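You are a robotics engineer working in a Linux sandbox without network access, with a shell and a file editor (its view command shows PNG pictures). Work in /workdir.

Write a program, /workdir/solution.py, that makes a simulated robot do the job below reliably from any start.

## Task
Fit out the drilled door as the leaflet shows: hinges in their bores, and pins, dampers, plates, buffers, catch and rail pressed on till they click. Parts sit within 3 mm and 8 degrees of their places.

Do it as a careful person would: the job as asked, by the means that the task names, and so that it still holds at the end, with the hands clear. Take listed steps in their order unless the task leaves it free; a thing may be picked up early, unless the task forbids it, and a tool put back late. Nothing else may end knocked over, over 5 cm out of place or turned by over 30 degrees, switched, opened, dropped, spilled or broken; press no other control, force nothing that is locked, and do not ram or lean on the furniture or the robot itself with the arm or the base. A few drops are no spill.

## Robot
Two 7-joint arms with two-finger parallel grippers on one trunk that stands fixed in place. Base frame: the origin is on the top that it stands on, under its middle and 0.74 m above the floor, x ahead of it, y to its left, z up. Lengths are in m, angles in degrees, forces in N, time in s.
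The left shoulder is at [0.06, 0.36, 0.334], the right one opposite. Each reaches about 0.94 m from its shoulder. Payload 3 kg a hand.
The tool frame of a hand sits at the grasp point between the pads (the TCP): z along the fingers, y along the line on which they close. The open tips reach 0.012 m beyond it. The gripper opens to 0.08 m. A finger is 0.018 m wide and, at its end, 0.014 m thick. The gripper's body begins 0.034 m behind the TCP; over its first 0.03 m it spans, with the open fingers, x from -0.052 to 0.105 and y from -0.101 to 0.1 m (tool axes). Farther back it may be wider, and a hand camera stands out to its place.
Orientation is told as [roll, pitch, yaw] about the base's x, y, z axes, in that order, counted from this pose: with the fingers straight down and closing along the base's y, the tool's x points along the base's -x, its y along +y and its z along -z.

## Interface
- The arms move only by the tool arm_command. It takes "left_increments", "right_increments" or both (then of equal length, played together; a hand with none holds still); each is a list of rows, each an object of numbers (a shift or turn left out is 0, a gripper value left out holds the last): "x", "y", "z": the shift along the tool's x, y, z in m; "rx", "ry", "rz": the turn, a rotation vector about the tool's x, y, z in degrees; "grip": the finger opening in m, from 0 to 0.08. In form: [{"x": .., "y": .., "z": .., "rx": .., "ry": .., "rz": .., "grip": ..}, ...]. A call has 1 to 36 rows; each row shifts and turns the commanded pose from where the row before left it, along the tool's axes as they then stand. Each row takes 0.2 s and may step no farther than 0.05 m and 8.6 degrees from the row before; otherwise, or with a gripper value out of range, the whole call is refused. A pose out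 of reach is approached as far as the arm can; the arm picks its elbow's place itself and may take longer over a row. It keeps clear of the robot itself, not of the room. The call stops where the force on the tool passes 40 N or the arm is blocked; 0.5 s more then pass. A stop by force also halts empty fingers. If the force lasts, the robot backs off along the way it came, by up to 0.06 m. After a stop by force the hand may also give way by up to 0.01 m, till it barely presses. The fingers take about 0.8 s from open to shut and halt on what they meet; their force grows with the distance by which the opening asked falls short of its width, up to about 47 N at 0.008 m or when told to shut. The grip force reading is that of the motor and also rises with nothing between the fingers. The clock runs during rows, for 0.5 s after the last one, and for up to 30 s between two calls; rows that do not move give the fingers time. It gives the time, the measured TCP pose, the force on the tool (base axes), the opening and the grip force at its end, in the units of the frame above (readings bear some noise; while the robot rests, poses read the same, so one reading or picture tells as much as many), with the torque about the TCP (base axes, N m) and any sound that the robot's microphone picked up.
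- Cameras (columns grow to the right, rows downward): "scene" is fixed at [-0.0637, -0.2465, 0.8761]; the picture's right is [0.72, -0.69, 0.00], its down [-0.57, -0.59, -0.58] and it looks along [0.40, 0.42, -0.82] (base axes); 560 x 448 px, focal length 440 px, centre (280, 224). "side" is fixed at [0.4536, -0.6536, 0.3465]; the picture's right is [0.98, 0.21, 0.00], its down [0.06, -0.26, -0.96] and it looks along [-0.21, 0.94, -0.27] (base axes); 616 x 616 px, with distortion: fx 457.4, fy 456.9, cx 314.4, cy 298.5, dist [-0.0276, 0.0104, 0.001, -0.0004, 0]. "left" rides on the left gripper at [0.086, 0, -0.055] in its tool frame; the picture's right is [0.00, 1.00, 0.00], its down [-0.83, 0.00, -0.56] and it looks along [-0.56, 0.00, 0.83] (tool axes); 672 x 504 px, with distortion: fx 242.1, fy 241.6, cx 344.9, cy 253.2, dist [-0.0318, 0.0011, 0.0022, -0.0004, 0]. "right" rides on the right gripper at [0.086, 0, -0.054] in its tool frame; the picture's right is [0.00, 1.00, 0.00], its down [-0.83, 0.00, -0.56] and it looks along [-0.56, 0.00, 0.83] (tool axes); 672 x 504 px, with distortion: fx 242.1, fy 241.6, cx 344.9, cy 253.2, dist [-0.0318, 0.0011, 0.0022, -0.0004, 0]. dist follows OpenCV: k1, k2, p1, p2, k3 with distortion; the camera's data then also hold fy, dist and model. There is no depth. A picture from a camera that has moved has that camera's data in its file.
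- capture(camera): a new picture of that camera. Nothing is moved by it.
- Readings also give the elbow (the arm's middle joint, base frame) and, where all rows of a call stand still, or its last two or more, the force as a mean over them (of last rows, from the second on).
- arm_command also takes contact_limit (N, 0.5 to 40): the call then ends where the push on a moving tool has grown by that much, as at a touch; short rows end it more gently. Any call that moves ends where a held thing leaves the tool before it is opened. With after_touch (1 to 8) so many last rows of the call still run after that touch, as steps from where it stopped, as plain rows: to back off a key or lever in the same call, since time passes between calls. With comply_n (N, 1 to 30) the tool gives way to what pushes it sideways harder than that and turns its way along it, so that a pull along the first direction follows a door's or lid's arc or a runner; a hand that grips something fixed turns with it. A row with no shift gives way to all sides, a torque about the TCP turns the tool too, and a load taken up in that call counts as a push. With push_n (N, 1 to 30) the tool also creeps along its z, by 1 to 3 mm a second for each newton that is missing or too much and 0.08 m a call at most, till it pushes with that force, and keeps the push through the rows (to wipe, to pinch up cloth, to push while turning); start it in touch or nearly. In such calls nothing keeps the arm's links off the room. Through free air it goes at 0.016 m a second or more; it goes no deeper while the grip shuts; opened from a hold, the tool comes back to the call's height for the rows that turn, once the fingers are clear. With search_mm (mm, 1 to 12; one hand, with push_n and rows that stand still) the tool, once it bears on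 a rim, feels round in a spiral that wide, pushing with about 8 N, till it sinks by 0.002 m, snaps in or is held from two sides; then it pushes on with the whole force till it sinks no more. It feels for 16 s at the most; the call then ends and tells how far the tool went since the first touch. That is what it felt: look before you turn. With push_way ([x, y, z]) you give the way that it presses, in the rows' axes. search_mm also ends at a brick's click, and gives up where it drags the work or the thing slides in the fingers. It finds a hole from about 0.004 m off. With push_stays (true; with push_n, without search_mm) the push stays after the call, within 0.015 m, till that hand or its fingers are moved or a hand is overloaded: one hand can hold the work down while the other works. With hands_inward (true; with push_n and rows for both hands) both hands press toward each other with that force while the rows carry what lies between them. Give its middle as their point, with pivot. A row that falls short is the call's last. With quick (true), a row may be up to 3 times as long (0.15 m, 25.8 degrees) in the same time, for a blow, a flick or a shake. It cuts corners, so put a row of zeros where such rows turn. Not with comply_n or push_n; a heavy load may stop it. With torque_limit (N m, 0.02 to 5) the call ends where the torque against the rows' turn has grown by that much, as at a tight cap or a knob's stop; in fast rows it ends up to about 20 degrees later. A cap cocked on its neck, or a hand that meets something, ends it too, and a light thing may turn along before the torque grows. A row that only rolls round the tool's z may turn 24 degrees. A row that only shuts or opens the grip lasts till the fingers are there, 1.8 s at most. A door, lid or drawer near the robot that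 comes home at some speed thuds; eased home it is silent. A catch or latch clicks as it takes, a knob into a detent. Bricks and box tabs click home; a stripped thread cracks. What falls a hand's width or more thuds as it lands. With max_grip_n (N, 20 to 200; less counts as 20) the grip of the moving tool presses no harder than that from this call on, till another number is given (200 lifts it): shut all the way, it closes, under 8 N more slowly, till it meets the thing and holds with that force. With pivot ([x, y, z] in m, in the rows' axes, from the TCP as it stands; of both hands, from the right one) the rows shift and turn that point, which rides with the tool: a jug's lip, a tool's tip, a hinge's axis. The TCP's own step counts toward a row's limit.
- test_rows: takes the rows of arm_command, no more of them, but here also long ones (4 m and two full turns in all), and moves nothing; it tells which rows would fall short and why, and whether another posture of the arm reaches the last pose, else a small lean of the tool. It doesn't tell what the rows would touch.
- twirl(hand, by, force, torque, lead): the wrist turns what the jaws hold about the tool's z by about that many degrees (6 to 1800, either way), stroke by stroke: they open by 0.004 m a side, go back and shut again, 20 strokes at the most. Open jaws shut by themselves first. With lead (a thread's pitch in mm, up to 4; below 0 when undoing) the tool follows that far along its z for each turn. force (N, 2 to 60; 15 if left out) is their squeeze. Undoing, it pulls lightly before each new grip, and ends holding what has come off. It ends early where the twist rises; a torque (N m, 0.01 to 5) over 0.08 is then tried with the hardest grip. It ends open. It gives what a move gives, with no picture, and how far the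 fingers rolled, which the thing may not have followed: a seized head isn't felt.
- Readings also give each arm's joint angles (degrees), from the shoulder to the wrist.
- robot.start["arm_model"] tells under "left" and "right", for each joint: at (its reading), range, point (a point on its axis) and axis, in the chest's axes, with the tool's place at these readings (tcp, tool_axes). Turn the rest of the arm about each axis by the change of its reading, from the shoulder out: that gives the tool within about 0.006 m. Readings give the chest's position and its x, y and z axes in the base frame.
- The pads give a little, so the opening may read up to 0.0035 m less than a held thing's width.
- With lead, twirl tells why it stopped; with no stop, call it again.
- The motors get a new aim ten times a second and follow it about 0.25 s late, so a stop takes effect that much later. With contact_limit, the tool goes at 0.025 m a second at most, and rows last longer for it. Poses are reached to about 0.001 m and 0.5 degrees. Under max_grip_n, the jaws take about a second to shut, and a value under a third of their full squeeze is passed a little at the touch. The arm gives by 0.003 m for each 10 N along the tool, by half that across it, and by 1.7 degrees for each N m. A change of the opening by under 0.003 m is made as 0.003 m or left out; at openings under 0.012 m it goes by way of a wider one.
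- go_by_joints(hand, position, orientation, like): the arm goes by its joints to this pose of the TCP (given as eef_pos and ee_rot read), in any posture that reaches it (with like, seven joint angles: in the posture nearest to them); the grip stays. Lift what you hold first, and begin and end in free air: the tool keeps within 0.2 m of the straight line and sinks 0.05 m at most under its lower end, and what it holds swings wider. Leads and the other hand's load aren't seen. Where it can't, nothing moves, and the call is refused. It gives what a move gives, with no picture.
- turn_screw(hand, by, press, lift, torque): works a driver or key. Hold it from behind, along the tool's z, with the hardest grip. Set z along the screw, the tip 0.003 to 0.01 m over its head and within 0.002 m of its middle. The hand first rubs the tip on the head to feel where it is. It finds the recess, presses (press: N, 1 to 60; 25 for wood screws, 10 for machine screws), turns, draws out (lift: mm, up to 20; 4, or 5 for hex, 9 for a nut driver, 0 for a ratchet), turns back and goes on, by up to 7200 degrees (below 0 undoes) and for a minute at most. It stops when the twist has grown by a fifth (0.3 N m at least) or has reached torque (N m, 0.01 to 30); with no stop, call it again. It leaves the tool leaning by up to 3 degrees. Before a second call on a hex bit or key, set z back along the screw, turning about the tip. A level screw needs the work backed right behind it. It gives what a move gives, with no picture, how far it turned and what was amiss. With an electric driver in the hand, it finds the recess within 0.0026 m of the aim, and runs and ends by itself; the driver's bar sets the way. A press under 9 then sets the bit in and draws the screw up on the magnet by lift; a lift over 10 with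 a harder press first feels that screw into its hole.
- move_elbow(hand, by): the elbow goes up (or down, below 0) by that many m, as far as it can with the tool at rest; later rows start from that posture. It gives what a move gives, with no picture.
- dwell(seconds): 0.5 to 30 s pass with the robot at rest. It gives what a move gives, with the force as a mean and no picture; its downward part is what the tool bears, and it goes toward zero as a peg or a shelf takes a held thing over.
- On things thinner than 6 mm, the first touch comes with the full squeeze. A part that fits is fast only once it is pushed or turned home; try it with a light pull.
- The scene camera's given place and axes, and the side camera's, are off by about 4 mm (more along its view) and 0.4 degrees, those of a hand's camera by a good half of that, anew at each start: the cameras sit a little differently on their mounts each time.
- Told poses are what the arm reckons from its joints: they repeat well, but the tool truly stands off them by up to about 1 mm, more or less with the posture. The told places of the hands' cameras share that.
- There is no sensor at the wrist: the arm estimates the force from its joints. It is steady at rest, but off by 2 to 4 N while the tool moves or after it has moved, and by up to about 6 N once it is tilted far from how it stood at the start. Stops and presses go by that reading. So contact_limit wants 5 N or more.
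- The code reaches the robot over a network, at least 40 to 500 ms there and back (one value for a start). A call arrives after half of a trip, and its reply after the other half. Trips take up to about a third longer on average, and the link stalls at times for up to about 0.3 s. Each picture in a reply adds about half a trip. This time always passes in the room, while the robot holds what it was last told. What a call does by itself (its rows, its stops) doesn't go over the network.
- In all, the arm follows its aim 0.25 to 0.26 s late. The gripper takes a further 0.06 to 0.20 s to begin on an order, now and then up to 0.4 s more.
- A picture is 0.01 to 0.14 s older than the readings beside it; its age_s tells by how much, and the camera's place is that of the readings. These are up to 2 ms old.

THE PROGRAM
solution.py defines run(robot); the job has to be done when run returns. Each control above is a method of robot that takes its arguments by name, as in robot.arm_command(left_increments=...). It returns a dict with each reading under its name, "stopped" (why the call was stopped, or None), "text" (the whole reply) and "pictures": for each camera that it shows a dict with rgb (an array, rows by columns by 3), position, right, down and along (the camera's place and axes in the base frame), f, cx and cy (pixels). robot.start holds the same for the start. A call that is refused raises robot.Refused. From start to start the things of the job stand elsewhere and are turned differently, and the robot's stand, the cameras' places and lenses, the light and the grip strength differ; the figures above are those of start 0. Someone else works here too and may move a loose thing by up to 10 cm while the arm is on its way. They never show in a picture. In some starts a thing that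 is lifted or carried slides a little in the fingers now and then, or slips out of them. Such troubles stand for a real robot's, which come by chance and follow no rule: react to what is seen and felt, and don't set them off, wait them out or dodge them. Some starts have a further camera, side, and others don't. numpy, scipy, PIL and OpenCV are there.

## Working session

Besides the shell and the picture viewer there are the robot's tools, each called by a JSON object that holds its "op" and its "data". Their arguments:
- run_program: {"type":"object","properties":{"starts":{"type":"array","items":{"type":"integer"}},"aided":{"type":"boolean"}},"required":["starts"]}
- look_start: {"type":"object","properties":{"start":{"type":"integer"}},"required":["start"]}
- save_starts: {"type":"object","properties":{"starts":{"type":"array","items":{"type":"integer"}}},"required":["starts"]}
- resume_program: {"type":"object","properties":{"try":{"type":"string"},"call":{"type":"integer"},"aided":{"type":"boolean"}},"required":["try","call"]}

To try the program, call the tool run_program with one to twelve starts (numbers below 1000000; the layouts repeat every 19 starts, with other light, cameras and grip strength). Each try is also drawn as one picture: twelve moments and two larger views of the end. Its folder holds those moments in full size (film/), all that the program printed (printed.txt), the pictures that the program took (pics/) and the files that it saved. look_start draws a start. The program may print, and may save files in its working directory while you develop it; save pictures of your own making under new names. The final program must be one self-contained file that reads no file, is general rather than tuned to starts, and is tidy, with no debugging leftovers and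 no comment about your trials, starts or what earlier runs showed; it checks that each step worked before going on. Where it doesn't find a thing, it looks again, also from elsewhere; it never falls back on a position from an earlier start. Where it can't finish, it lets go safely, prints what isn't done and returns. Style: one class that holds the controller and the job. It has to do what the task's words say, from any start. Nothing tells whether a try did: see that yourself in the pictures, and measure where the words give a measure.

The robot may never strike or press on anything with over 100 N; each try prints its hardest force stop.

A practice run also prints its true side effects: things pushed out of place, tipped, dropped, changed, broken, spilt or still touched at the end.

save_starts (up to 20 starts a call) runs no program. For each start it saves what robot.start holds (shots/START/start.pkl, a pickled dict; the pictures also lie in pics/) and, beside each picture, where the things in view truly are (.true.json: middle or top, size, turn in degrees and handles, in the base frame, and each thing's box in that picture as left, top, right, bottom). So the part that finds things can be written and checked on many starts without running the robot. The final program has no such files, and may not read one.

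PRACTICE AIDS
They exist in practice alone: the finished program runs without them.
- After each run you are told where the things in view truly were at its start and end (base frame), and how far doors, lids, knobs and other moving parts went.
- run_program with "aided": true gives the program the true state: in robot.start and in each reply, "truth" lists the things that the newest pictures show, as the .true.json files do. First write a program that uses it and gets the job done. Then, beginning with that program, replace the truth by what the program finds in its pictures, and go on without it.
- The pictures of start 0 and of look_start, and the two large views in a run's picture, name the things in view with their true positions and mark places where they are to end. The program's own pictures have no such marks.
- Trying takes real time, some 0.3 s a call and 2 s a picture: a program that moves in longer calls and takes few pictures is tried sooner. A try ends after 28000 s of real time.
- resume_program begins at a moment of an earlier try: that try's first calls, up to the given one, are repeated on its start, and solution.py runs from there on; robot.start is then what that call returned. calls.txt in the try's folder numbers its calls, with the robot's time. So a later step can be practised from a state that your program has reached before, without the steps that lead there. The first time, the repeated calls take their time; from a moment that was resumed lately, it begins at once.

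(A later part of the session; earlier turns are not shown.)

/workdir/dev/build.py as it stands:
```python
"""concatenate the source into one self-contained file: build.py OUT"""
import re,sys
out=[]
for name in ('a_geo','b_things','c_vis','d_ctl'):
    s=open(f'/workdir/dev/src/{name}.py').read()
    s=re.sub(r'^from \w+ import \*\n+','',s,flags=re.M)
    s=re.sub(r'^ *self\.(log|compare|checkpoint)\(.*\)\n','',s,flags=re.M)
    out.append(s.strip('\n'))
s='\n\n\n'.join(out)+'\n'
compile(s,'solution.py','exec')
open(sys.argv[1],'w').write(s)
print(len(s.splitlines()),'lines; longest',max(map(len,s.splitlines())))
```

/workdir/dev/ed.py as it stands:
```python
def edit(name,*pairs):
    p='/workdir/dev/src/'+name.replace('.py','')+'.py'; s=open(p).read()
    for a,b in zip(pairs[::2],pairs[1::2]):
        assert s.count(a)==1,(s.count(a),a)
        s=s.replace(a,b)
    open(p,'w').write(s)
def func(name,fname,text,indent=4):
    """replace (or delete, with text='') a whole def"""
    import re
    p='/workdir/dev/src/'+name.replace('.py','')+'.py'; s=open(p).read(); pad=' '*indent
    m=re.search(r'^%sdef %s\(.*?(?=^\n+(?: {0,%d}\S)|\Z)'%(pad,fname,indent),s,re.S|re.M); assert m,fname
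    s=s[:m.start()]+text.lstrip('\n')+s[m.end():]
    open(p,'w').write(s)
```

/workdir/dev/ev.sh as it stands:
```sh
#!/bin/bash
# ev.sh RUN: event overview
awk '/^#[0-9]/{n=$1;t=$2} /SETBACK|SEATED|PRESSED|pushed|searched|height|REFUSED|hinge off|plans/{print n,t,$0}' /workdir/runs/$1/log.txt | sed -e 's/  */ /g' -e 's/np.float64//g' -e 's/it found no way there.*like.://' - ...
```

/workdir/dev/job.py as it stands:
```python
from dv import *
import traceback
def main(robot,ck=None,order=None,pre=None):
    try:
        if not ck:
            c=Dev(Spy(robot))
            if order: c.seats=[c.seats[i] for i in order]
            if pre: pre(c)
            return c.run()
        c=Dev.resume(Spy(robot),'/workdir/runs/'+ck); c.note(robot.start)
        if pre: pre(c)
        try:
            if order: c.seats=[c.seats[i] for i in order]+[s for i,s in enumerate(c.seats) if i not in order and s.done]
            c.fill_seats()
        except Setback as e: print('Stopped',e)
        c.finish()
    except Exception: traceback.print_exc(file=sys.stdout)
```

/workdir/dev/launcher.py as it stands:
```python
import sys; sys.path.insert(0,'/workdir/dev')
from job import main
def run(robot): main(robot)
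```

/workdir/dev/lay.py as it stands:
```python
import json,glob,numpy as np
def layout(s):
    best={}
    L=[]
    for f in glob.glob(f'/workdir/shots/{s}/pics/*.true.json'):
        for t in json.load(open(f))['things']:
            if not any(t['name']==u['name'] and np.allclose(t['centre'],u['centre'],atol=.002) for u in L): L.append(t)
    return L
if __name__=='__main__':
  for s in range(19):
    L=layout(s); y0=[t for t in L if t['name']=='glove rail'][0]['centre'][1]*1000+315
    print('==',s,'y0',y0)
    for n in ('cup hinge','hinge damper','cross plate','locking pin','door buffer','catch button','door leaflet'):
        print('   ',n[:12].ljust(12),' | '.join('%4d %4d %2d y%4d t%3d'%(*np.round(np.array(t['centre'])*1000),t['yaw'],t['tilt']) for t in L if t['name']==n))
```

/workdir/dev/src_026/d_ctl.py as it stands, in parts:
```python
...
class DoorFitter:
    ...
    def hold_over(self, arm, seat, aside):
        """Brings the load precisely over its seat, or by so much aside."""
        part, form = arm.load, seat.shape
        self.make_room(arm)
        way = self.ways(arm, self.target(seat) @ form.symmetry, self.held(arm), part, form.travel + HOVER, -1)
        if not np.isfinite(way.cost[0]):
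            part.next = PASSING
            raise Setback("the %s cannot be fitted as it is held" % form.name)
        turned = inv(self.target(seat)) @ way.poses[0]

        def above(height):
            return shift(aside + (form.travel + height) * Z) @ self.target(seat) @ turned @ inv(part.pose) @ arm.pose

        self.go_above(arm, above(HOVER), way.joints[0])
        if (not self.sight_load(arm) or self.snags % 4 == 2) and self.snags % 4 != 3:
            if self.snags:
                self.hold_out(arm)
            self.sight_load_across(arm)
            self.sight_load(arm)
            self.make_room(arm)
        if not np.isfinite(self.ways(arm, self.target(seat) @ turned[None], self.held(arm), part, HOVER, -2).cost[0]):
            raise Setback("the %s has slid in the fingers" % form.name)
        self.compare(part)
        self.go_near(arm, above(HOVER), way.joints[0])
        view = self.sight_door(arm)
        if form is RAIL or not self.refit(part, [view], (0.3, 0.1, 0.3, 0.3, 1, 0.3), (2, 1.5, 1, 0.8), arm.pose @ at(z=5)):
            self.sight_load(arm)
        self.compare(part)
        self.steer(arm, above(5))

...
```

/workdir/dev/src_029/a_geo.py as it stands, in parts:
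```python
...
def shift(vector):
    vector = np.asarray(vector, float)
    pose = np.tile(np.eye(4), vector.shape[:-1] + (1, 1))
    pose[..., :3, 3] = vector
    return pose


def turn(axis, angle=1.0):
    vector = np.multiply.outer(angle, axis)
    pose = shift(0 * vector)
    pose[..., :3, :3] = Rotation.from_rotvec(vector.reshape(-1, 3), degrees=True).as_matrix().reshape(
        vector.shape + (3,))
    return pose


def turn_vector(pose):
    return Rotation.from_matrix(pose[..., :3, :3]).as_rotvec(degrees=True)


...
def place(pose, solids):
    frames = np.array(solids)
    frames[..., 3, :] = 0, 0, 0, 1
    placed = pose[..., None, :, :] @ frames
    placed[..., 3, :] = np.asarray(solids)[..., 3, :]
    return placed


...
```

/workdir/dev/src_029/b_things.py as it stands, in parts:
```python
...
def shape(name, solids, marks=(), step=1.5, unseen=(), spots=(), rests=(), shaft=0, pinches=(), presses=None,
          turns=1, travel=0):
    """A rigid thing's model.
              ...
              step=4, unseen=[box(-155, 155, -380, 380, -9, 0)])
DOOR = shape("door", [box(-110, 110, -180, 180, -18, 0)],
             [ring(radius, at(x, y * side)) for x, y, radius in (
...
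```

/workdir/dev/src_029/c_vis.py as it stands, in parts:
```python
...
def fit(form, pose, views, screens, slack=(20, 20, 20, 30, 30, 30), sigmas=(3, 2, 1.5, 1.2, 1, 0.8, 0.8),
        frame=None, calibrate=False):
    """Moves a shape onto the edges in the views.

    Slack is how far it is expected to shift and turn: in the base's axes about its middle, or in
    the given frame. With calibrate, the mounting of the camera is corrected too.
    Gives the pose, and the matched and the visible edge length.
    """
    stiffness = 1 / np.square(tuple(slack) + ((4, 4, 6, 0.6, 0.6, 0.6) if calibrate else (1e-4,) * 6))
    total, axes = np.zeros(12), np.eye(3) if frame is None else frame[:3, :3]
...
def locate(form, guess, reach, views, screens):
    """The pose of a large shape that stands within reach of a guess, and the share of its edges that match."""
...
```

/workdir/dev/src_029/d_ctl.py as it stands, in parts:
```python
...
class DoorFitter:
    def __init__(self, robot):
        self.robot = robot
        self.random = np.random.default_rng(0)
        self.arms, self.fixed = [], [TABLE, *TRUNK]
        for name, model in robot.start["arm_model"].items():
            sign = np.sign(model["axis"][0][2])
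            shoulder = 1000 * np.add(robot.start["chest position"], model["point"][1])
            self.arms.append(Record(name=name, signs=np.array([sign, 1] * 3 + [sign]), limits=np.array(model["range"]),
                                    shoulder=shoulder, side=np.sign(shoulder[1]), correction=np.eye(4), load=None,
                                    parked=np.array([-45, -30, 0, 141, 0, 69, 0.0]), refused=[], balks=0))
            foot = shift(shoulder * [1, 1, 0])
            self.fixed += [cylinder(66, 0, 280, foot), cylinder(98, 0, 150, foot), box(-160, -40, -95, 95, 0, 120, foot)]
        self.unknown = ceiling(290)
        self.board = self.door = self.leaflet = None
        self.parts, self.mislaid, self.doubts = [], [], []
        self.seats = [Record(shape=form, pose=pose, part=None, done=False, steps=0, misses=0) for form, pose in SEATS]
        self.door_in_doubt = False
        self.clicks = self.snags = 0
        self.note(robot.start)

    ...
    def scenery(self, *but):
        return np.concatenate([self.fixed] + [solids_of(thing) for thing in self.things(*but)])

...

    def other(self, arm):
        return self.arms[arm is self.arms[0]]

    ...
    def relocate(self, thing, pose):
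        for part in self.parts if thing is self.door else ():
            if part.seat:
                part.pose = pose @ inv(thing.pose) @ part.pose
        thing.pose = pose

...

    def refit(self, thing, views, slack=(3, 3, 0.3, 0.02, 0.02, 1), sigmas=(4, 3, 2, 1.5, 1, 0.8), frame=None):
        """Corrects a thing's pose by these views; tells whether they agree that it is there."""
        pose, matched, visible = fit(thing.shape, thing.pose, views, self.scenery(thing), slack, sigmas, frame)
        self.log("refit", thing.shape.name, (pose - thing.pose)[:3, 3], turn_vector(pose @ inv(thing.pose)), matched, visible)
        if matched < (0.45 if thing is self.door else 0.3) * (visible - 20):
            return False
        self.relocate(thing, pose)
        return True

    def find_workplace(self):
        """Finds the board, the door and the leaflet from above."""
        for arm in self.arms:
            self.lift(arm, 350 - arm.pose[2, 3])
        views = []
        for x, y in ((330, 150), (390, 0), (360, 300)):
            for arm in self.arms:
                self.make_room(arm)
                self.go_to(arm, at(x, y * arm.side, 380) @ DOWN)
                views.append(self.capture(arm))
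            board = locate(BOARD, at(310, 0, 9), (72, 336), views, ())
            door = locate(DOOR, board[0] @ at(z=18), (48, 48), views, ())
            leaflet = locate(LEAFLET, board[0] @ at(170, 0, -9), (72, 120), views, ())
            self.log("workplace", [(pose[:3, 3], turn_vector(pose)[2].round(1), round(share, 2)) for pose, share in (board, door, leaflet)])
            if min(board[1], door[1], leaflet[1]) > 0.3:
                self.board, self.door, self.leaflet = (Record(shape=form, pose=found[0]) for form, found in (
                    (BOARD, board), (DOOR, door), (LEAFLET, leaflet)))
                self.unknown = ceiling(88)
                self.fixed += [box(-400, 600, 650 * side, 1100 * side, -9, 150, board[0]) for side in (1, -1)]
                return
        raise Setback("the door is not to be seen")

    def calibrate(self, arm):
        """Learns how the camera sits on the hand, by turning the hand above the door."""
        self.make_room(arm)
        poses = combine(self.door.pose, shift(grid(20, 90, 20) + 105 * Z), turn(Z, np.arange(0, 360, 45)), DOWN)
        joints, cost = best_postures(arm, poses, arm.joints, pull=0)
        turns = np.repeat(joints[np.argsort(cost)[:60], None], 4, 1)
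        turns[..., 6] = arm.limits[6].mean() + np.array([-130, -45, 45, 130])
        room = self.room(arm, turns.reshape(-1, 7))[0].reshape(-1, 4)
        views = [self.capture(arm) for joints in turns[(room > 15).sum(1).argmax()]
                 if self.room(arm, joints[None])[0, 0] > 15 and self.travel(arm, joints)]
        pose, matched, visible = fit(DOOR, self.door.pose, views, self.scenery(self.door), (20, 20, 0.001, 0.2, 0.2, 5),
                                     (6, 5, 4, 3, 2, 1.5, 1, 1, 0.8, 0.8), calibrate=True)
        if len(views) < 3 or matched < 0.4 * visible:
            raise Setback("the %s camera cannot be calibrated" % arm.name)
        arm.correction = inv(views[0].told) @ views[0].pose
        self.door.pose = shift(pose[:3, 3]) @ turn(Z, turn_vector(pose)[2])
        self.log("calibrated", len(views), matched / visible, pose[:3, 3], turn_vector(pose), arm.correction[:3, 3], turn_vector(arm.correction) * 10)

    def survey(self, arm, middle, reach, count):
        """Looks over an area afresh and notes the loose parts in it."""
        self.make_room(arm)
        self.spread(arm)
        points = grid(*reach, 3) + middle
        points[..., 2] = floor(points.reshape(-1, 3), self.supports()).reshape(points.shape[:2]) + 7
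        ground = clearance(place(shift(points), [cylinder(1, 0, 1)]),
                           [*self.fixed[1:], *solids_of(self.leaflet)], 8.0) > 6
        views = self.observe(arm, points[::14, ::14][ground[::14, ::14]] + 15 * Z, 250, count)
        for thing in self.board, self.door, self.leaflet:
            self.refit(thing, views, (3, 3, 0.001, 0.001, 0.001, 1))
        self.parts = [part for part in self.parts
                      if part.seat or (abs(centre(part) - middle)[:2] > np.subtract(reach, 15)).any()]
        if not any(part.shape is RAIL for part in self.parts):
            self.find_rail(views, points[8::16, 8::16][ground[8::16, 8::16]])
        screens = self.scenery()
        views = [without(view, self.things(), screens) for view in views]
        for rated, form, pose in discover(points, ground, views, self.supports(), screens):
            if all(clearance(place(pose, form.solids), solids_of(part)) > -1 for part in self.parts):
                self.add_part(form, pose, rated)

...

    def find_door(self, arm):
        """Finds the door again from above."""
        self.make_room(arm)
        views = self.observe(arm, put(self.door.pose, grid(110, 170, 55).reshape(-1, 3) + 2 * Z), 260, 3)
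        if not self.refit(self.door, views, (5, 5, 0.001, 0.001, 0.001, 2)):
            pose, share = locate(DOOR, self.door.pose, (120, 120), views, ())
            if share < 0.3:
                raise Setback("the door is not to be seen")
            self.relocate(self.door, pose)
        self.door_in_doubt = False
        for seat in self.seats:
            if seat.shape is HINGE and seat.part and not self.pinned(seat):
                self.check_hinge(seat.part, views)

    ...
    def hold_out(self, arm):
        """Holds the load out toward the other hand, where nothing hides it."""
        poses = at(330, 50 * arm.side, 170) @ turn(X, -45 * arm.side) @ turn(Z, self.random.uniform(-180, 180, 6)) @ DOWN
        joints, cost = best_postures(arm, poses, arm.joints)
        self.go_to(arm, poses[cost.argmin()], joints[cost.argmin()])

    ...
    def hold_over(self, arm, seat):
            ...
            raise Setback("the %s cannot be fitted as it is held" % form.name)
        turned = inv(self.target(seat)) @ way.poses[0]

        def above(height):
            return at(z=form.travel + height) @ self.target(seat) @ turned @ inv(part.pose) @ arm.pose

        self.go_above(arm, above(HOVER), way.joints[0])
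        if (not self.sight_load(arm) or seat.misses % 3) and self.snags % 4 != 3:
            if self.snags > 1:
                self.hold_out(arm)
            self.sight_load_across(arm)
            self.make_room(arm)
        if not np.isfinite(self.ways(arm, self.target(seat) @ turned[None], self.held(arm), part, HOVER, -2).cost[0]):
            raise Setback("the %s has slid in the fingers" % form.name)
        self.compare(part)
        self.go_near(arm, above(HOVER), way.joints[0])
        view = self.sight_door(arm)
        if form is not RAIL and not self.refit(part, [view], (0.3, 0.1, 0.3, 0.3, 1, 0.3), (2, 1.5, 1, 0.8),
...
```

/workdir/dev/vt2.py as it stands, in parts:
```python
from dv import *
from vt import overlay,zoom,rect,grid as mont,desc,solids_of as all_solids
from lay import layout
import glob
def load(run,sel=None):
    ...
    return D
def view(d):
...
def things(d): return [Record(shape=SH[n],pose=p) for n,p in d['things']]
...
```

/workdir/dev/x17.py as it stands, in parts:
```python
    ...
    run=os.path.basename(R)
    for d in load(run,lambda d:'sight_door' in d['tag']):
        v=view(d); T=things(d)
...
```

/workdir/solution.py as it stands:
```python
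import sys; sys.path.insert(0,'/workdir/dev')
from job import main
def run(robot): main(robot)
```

```bash
cd /workdir/dev; cat > x18.py <<'E'
from vt2 import *
import sys,os
rows=[]
for R in sorted(glob.glob('/workdir/runs/%s_start*'%sys.argv[1])):
    run=os.path.basename(R); anchor=None; fresh=True
    for f in sorted(glob.glob(R+'/v*.pkl')):
        d=pickle.load(open(f,'rb')); d['n']=int(f[-7:-4])
        T=things(d)
        if 'survey' in d['tag'] or 'find_door' in d['tag'] or 'calibrate' in d['tag'] or 'workplace' in d['tag']: fresh=True; continue
        door=[t for t in T if t.shape is DOOR][0]
        if fresh: anchor=door.pose; fresh=False
        if 'sight_door' not in d['tag']: continue
        v=view(d)
        scr=np.concatenate([place(t.pose,t.shape.solids) for t in T if t is not door])
        tr=[t for t in d['truth'] if 'door' in t['name'] and t['size'][0]>.2 and 'leaflet' not in t['name']]
        if not tr: continue
        t=tr[0]; true=at(t['centre'][0]*1000,t['centre'][1]*1000,27)@turn(Z,(t['yaw']+45)%90-45)
        pt=put(inv(true),d['T'][:3,3])*[1,1,0]
        F=lambda p,sl=(3,3,1,.02,.02,1),sg=(4,3,2,1.5,1,.8): fit(DOOR,p,[v],scr,sl,sg)
        A=F(door.pose); C=F(true); D=F(at(z=27-anchor[2,3])@anchor)
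        E=A if A[1]/A[2]>D[1]/D[2]+.1 else D
        e=lambda r:np.r_[put(r[0],pt)-put(true,pt),r[1]/r[2],r[2]]
        rows.append((run,d['n'],d['tag'].split('/')[-2],e(A),e(D),e(E),e(C),(true[:2,3]-anchor[:2,3]).round(1)))
for k,nm in enumerate(('A','D','E','C')):
    E=np.array([r[3+k] for r in rows]); xy=norm(E[:,:2],axis=1); dv=norm(E[:,:2]-np.array([r[6][:2] for r in rows]),axis=1)
    print(nm,len(E),'xy pct',np.percentile(xy,[50,90,97,99,100]).round(2),'vsC',np.percentile(dv,[90,97,99,100]).round(2),'z',np.percentile(abs(E[:,2]),[50,90,99,100]).round(2),'share',np.percentile(E[:,3],[0,1,10,50]).round(2))
for r in rows:
    if max(norm(r[k][:2]-r[6][:2]) for k in (4,5))>.7: print(r[:3],*[r[k][:4].round(1) for k in range(3,7)],round(r[6][4]),r[7])
E
(python3 x18.py 029 > /tmp/a 2>&1 &  python3 x18.py 027 > /tmp/b 2>&1; wait); head -24 /tmp/a; head -24 /tmp/b
```

```text
A 360 xy pct [1.3 2.1 3.1 4.5 7.1] vsC [0.3 3.1 5.3 7.6] z [0.2 0.6 1.4 4. ] share [0.5 0.5 0.7 0.9]
D 360 xy pct [1.3 2.  2.6 2.9 5.4] vsC [0.2 1.4 3.  4.4] z [0.2 0.6 1.3 3.2] share [0.4 0.5 0.7 0.9]
E 360 xy pct [1.3 2.  2.5 2.8 4. ] vsC [0.1 0.9 1.9 3.2] z [0.2 0.6 1.2 1.2] share [0.5 0.6 0.7 0.9]
C 360 xy pct [1.3 2.  2.5 2.8 2.9] vsC [0. 0. 0. 0.] z [0.2 0.5 1.  1.2] share [0.5 0.6 0.7 0.9]
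('029_start53', 186, 'hold_over') [ 1.1 -1.7 -0.2  0.9] [ 1.1 -1.7 -0.2  0.9] [ 1.1 -1.7 -0.2  0.9] [ 0.4 -2.3  0.1  0.6] 386 [-1.1  1.1]
('029_start53', 187, 'insert') [ 1.3 -1.7 -0.1  0.9] [ 1.2 -1.7 -0.1  0.9] [ 1.2 -1.7 -0.1  0.9] [ 0.6 -2.5  0.2  0.6] 378 [-1.1  1.1]
('029_start58', 87, 'hold_over') [ 2.8 -0.8  1.2  0.9] [ 1.  -1.   0.4  0.6] [ 2.8 -0.8  1.2  0.9] [ 2.8 -0.8  1.2  0.9] 489 [1.1 1.7]
('029_start58', 154, 'hold_over') [ 1.9 -1.   0.1  0.6] [-0.7 -1.8 -0.2  0.7] [-0.7 -1.8 -0.2  0.7] [ 1.8 -1.4 -0.2  0.8] 506 [2.1 1.7]
('029_start58', 155, 'insert') [ 1.1 -1.3  0.1  0.6] [-2.1 -1.8 -0.4  0.8] [-2.1 -1.8 -0.4  0.8] [ 1.1 -1.6 -0.1  0.8] 497 [3.1 1.7]
('029_start58', 169, 'hold_over') [-0.1 -1.2  0.5  0.9] [-3.2 -4.4  1.7  0.7] [-0.1 -1.2  0.5  0.9] [-0.2 -1.2  0.3  0.9] 376 [3.1 1.7]
('029_start58', 170, 'insert') [ 0.1 -1.2  0.4  0.9] [-2.  -3.4  1.2  0.8] [-2.  -3.4  1.2  0.8] [ 0.1 -1.1  0.3  0.9] 377 [3.1 1.7]
('029_start62', 194, 'hold_over') [ 0.9 -0.7 -0.4  0.9] [ 0.9  0.5 -0.4  0.9] [ 0.9  0.5 -0.4  0.9] [ 0.9 -0.7 -0.4  0.9] 351 [ 0.2 -1. ]
('029_start63', 72, 'hold_over') [1.7 0.7 0.5 0.9] [ 1.7 -0.6  0.4  0.7] [1.7 0.7 0.5 0.9] [1.7 0.7 0.5 0.9] 536 [-0.3  2.2]
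('029_start63', 80, 'hold_over') [1.3 0.7 0.2 0.8] [ 1.4 -0.1  0.5  0.6] [1.3 0.7 0.2 0.8] [1.3 0.7 0.2 0.8] 492 [0.7 2.2]
('029_start63', 110, 'hold_over') [ 1.1  1.3 -0.1  0.8] [ 1.3 -1.6  0.2  0.6] [ 1.1  1.3 -0.1  0.8] [ 1.1  1.3 -0.   0.8] 747 [0.7 1.2]
('029_start65', 78, 'press') [-1.   0.7  0.5  0.9] [-1.1 -0.9  0.1  0.7] [-1.   0.7  0.5  0.9] [-1.   0.7  0.4  0.9] 477 [0. 2.]
('029_start65', 132, 'insert') [-0.9  1.1  0.4  0.8] [-0.8 -1.7  0.1  0.6] [-0.9  1.1  0.4  0.8] [-0.9  1.1  0.3  0.8] 868 [-1.  2.]
('029_start65', 177, 'insert') [-0.   0.3  0.3  0.9] [-0.1 -1.1  0.1  0.9] [-0.1 -1.1  0.1  0.9] [0.1 0.3 0.5 0.9] 351 [0. 2.]
('029_start65', 183, 'hold_over') [-1.5  1.2  0.1  0.9] [-1.4 -0.6  0.1  0.9] [-1.4 -0.6  0.1  0.9] [-1.4  1.2  0.1  0.9] 346 [0. 2.]
('029_start66', 151, 'hold_over') [1.4 1.2 0.3 0.7] [0.5 1.6 0.3 0.6] [0.5 1.6 0.3 0.6] [1.6 1.1 0.4 0.7] 609 [ 0.7 -0.1]
('029_start66', 152, 'insert') [1.5 1.3 0.2 0.7] [-0.9  0.7  0.5  0.6] [1.5 1.3 0.2 0.7] [-0.4  1.9  0.5  0.6] 659 [ 0.7 -0.1]
('029_start75', 201, 'hold_over') [-1.2  0.9  0.6  0.5] [-1.1  1.   0.6  0.5] [-1.1  1.   0.6  0.5] [0.1 0.6 0.2 0.9] 383 [ 1.8 -0.8]
('029_start97', 71, 'press') [ 1.4 -2.2  0.3  0.9] [ 1.4 -2.2  0.3  0.9] [ 1.4 -2.2  0.3  0.9] [ 1.4 -1.4  0.4  0.7] 511 [0.4 0.8]
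('029_start98', 116, 'insert') [-0.4  0.8  0.   0.7] [3.  0.2 0.4 0.4] [-0.4  0.8  0.   0.7] [-0.4  0.8 -0.   0.7] 671 [-2.4 -0.2]
A 357 xy pct [1.1 1.9 2.4 2.5 5.1] vsC [0.3 1.5 2.3 3.8] z [0.2 0.6 1.1 1.3] share [0.5 0.5 0.7 0.9]
D 357 xy pct [1.1 1.9 2.4 2.6 3.6] vsC [0.1 1.3 2.  3. ] z [0.2 0.6 1.1 1.2] share [0.5 0.6 0.7 0.9]
E 357 xy pct [1.1 1.9 2.4 2.6 3.6] vsC [0.1 1.  2.  3. ] z [0.2 0.6 1.1 1.2] share [0.5 0.6 0.7 0.9]
C 357 xy pct [1.1 1.8 2.4 2.5 3.7] vsC [0. 0. 0. 0.] z [0.2 0.6 1.  1.3] share [0.5 0.6 0.7 0.9]
('027_start52', 79, 'hold_over') [0.1 1.4 0.6 0.9] [-0.   0.1  0.4  0.7] [0.1 1.4 0.6 0.9] [0.1 1.5 0.6 0.9] 513 [-0.2  0.9]
('027_start52', 80, 'insert') [0.4 1.3 0.7 0.9] [ 0.3 -0.2  0.6  0.7] [0.4 1.3 0.7 0.9] [0.4 1.3 0.7 0.9] 513 [-0.2  0.9]
('027_start52', 124, 'insert') [0.6 1.8 0.4 0.9] [ 2.8  0.2 -1.2  0.9] [ 2.8  0.2 -1.2  0.9] [0.6 1.7 0.4 0.9] 368 [-0.2  0.9]
('027_start52', 174, 'hold_over') [ 0.9 -1.1 -0.2  0.9] [-0.7 -0.   0.5  0.9] [-0.7 -0.   0.5  0.9] [ 0.4 -1.5 -0.6  0.9] 284 [ 0.2 -0.7]
('027_start52', 190, 'insert') [0.2 1.  0.2 1. ] [ 0.2 -0.9  0.1  0.9] [ 0.2 -0.9  0.1  0.9] [0.3 0.9 0.2 0.9] 382 [ 1.2 -0.7]
('027_start54', 114, 'insert') [-2.3 -0.4  0.2  0.5] [-2.3 -0.4  0.2  0.5] [-2.3 -0.4  0.2  0.5] [0.6 0.3 0.6 0.6] 901 [2.  1.6]
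('027_start55', 83, 'hold_over') [ 0.4 -0.9  0.   0.8] [ 0.4 -1.   0.   0.8] [ 0.4 -1.   0.   0.8] [ 0.2  0.3 -0.2  0.8] 515 [-0.2  0.8]
('027_start55', 84, 'insert') [-0.1 -1.   0.2  0.9] [-0.1 -1.   0.1  0.9] [-0.1 -1.   0.1  0.9] [-0.2  0.2 -0.   0.9] 522 [-0.2  0.8]
('027_start55', 160, 'insert') [ 0.  -0.4  0.1  0.6] [-0.4 -0.5 -0.   0.6] [-0.4 -0.5 -0.   0.6] [ 0.5 -0.3  0.1  0.6] 1079 [0.8 0.8]
('027_start55', 189, 'hold_over') [1.5 0.4 0.4 0.9] [ 1.  -1.  -0.9  0.9] [ 1.  -1.  -0.9  0.9] [1.5 0.4 0.3 0.9] 300 [0.8 0.8]
('027_start60', 156, 'insert') [-0.1  2.3 -1.   1. ] [-1.1  0.7  0.1  0.9] [-1.1  0.7  0.1  0.9] [1. 1. 0. 1.] 285 [-0.1 -0.1]
('027_start60', 171, 'insert') [1.9 0.3 0.  0.9] [-0.3  0.7 -0.   0.9] [-0.3  0.7 -0.   0.9] [-0.6 -0.1 -0.2  0.9] 270 [-0.1 -0.1]
('027_start79', 152, 'hold_over') [-0.4 -0.8  0.5  0.9] [-0.1  1.4 -1.1  0.9] [-0.1  1.4 -1.1  0.9] [-0.7 -0.5  0.4  0.9] 269 [-2.6 -0.8]
('027_start79', 153, 'insert') [ 0.  -1.1  0.4  0.9] [ 1.4  0.  -0.3  1. ] [ 1.4  0.  -0.3  1. ] [-0.6 -0.5 -0.   0.9] 281 [-2.6 -0.8]
('027_start79', 167, 'insert') [ 1.6 -0.5 -0.2  0.9] [2.1 0.8 0.3 0.9] [2.1 0.8 0.3 0.9] [0.2 0.7 0.5 0.8] 260 [-2.6 -0.8]
```

```bash
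cd /workdir/dev; cat > x19.py <<'E'
from vt2 import *
import sys,os
rows=[]
for R in sorted(glob.glob('/workdir/runs/%s_start*'%sys.argv[1])):
    run=os.path.basename(R); anchor=None; fresh=True
    for f in sorted(glob.glob(R+'/v*.pkl')):
        d=pickle.load(open(f,'rb')); d['n']=int(f[-7:-4])
        T=things(d)
        if 'survey' in d['tag'] or 'find_door' in d['tag'] or 'calibrate' in d['tag'] or 'workplace' in d['tag']: fresh=True; continue
        door=[t for t in T if t.shape is DOOR][0]
        if fresh: anchor=door.pose; fresh=False
        if 'sight_door' not in d['tag']: continue
        v=view(d)
        scr=np.concatenate([place(t.pose,t.shape.solids) for t in T if t is not door])
        tr=[t for t in d['truth'] if 'door' in t['name'] and t['size'][0]>.2 and 'leaflet' not in t['name']]
        if not tr: continue
        t=tr[0]; true=at(t['centre'][0]*1000,t['centre'][1]*1000,27)@turn(Z,(t['yaw']+45)%90-45)
        pt=put(inv(true),d['T'][:3,3])*[1,1,0]
        F=lambda p,sl=(3,3,1,.02,.02,1),sg=(4,3,2,1.5,1,.8): fit(DOOR,p,[v],scr,sl,sg)
        fl=lambda p:at(z=27-p[2,3])@p
        e=lambda r:np.r_[put(r[0],pt)-put(true,pt),r[1],r[2]]
        S=[fl(door.pose),fl(anchor)]+[shift(s)@fl(anchor) for s in ([2.5,0,0],[-2.5,0,0],[0,2.5,0],[0,-2.5,0])]
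        rows.append(dict(run=run,n=d['n'],tag=d['tag'].split('/')[-2],ref=e(F(true)),c=np.array([e(F(s)) for s in S]),anchor=put(anchor,pt)-put(true,pt)))
pickle.dump(rows,open('/tmp/x19_%s.pkl'%sys.argv[1],'wb'))
E
(python3 x19.py 029 &  python3 x19.py 027; wait); cat > x20.py <<'E'
import pickle,numpy as np
from numpy.linalg import norm
rows=sum([pickle.load(open('/tmp/x19_%s.pkl'%r,'rb')) for r in ('027','029')],[])
C=np.array([r['c'] for r in rows]); ref=np.array([r['ref'] for r in rows]); an=np.array([r['anchor'] for r in rows])
def rep(nm,sc):
    E=C[np.arange(len(C)),sc.argmax(1)]; xy=norm(E[:,:2],axis=1); dv=norm(E[:,:2]-ref[:,:2],axis=1)
    print(nm,'xy',np.percentile(xy,[50,90,97,99,100]).round(2),'vsC>1,2,3:',(dv>1).sum(),(dv>2).sum(),(dv>3).sum(),'rms',np.sqrt((xy**2).mean()).round(3))
sh=C[...,3]/C[...,4]; da=norm(C[...,:2]-an[:,None,:2],axis=2)
rep('cur',np.eye(6)[[0]*len(C)]); rep('anch',np.eye(6)[[1]*len(C)])
for k in (2,6):
  for wz in (0,.02,.05):
    for wa in (0,.002,.005):
        sc=sh-wz*C[...,2]**2-wa*da**2; sc[:,k:]=-9; rep('k%d wz%.2f wa%.3f'%(k,wz,wa),sc)
E
python3 x20.py
```

```text
cur xy [1.21 2.07 2.63 3.81 7.02] vsC>1,2,3: 33 16 11 rms 1.474
anch xy [1.19 2.01 2.45 2.83 5.42] vsC>1,2,3: 31 12 4 rms 1.388
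k2 wz0.00 wa0.000 xy [1.2  2.02 2.4  2.77 4.32] vsC>1,2,3: 19 8 2 rms 1.381
k2 wz0.00 wa0.002 xy [1.2  2.02 2.4  2.77 4.32] vsC>1,2,3: 19 9 2 rms 1.38
k2 wz0.00 wa0.005 xy [1.2  2.01 2.4  2.77 3.56] vsC>1,2,3: 21 9 2 rms 1.374
k2 wz0.02 wa0.000 xy [1.2  2.03 2.4  2.77 4.32] vsC>1,2,3: 17 8 2 rms 1.382
k2 wz0.02 wa0.002 xy [1.2  2.01 2.4  2.77 3.56] vsC>1,2,3: 19 9 2 rms 1.375
k2 wz0.02 wa0.005 xy [1.2  2.01 2.4  2.77 3.56] vsC>1,2,3: 21 9 2 rms 1.374
k2 wz0.05 wa0.000 xy [1.2  2.01 2.39 2.76 4.32] vsC>1,2,3: 16 7 2 rms 1.378
k2 wz0.05 wa0.002 xy [1.2  2.01 2.39 2.76 3.56] vsC>1,2,3: 16 7 2 rms 1.374
k2 wz0.05 wa0.005 xy [1.2  2.01 2.39 2.76 3.56] vsC>1,2,3: 18 7 2 rms 1.373
k6 wz0.00 wa0.000 xy [1.19 2.04 2.4  2.87 4.32] vsC>1,2,3: 21 8 3 rms 1.389
k6 wz0.00 wa0.002 xy [1.19 2.03 2.37 2.82 4.32] vsC>1,2,3: 23 5 1 rms 1.371
k6 wz0.00 wa0.005 xy [1.19 2.03 2.37 2.73 2.92] vsC>1,2,3: 26 7 3 rms 1.359
k6 wz0.02 wa0.000 xy [1.2  2.04 2.38 2.82 4.32] vsC>1,2,3: 21 7 1 rms 1.377
k6 wz0.02 wa0.002 xy [1.19 2.03 2.37 2.82 3.56] vsC>1,2,3: 23 7 1 rms 1.368
k6 wz0.02 wa0.005 xy [1.19 2.02 2.36 2.73 2.92] vsC>1,2,3: 24 6 2 rms 1.36
k6 wz0.05 wa0.000 xy [1.19 2.02 2.37 2.74 4.32] vsC>1,2,3: 20 5 1 rms 1.372
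k6 wz0.05 wa0.002 xy [1.19 2.02 2.36 2.74 3.2 ] vsC>1,2,3: 21 5 0 rms 1.365
k6 wz0.05 wa0.005 xy [1.2  2.02 2.36 2.73 2.92] vsC>1,2,3: 24 7 1 rms 1.364
```

```bash
cd /workdir/dev; cat > e1.py <<'E'
from ed import *
func('d_ctl','refit','''
    def refit(self, thing, views, slack=(3, 3, 0.3, 0.02, 0.02, 1), sigmas=(4, 3, 2, 1.5, 1, 0.8), frame=None):
        """Corrects a thing's pose by these views; tells whether they agree that it is there.

        The door is also tried from its pose in the last overview, so that close looks cannot lead it astray.
        """
        starts = [thing.pose]
        if thing is self.door:
            starts = [self.on_board(pose) for pose in (thing.pose, self.door_in_overview)]
        fits = [fit(thing.shape, start, views, self.scenery(thing), slack, sigmas, frame) for start in starts]
        pose, matched, visible = max(
            fits, key=lambda found: found[1] / (found[2] + 1) - 0.05 * (found[0] - starts[0])[2, 3] ** 2)
        self.log("refit", thing.shape.name, (pose - thing.pose)[:3, 3], turn_vector(pose @ inv(thing.pose)), matched, visible)
        if matched < (0.45 if thing is self.door else 0.3) * (visible - 20):
            return False
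        self.relocate(thing, pose)
        return True
''')
edit('d_ctl',
'self.board = self.door = self.leaflet = None','self.board = self.door = self.leaflet = self.door_in_overview = None',
'''    def other(self, arm):''','''    def on_board(self, door_pose):
        return at(z=self.board.pose[2, 3] + DOOR_THICKNESS - door_pose[2, 3]) @ door_pose

    def other(self, arm):''',
'board[0] @ at(z=18)','board[0] @ at(z=DOOR_THICKNESS)',
'        self.door.pose = shift(pose[:3, 3]) @ turn(Z, turn_vector(pose)[2])','        self.door.pose = self.door_in_overview = shift(pose[:3, 3]) @ turn(Z, turn_vector(pose)[2])',
'''            self.refit(thing, views, (3, 3, 0.001, 0.001, 0.001, 1))
''','''            self.refit(thing, views, (3, 3, 0.001, 0.001, 0.001, 1))
        self.door_in_overview = self.door.pose
''',
'locate(DOOR, self.door.pose, (120, 120), views, ())','locate(DOOR, self.on_board(self.door.pose), (120, 120), views, ())',
'''        self.door_in_doubt = False
        for seat in self.seats:''','''        self.door_in_overview, self.door_in_doubt = self.door.pose, False
        for seat in self.seats:''',
'''            if self.snags > 1:
                self.hold_out(arm)''','''            if self.snags:
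                self.hold_out(arm)''')
edit('b_things','DOOR = shape("door", [box(-110, 110, -180, 180, -18, 0)],','DOOR_THICKNESS = 18\nDOOR = shape("door", [box(-110, 110, -180, 180, -DOOR_THICKNESS, 0)],')
E
python3 e1.py; cp launcher.py ../solution.py; python3 build.py /tmp/s.py; for r in 63 97; do W=220 ./ev.sh 029_start$r | grep -i -B1 -A1 setback | cut -c1-200| tail -22; done
```

```text
1797 lines; longest 131
#581 t998 #- go_by_joints REFUSED [117.098, 11.276, -77.873, 158.281, 154.174, -29.404, -37.0]}
 plan plate;#600 t1027 SETBACK the fingers do not close on the plate
 plan plate; height 1.44 of 26; pushed -0.19 [ 0.9 -0.1] 1;#633 t1079 SEATED plate True
#642 t1089 SETBACK the plate is not where it was
#659 t1160 #- go_by_joints REFUSED [-120.901, 59.151, 103.692, 162.488, -87.701, 61.409, 49.9]}
 plan plate;#682 t1198 SETBACK the fingers do not close on the plate
 plan plate;#716 t1253 #- go_by_joints REFUSED [43.824, -33.635, -36.921, 159.922, -112.786, 15.652, -40.6]}
--
#716 t1253 #- go_by_joints REFUSED [19.285, 1.896, -0.28, 147.718, -101.821, -2.901, -43.8]}
#716 t1253 SETBACK no free way for the left arm
#717 t1255 #- go_by_joints REFUSED [15.253, -7.162, 3.42, 147.491, -111.138, 2.515, -42.333]}
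--
 plan catch; height 12.37 of 12; searched 0.13 [ 5.7 -0.1]; pushed 0.13 [ 5.7 -0.1] 1;#926 t1605 SEATED catch True
 plan rail; height 6.85 of 11; height hop [0. 2.3 0. ] 6.64; height hop [-0. -2.3 0. ] 6.24; pushed 6.54 [ 0.2 -3. ] 0;#969 t1677 SETBACK the rail does not go in
#983 t1703 SETBACK the rail is not seen between the fingers
 height 11.07 of 11; height hop [0. 2.3 0. ] 10.87; height hop [-0. -2.3 0. ] 10.77; height hop [-2. 1.2 0. ] 9.07; height hop [ 2. -1.2 0. ] 11.07; height hop [-2. -1.1 0. ] 1.38; pushed -0.11 [-2.1 
#820 t1529 #- go_by_joints REFUSED [12.236, 3.706, 33.82, 156.417, 51.504, 4.309, -86.633]}
#820 t1529 SETBACK no free way for the right arm
#821 t1530 #- go_by_joints REFUSED [-22.662, 10.747, 58.688, 145.952, 86.415, -9.65, -117.4]}
 height 12.55 of 12; searched 2.06 [2.9 1. ]; pushed 0.57 [3.3 1.1] 1;#838 t1561 SEATED catch True
 plan rail; height 4.3 of 11; pushed 3.52 [ 1.5 -0.2] 0;#873 t1631 SETBACK the rail does not go in
#887 t1660 SETBACK the rail is not seen between the fingers
 height 8.09 of 11; height hop [0. 2.3 0. ] 8.77; height hop [-0. -2.3 0. ] 8.28; height hop [-2. 1.2 0. ] -1.32; pushed -2.91 [-2. 1.1] 1;#923 t1727 SEATED rail True
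```

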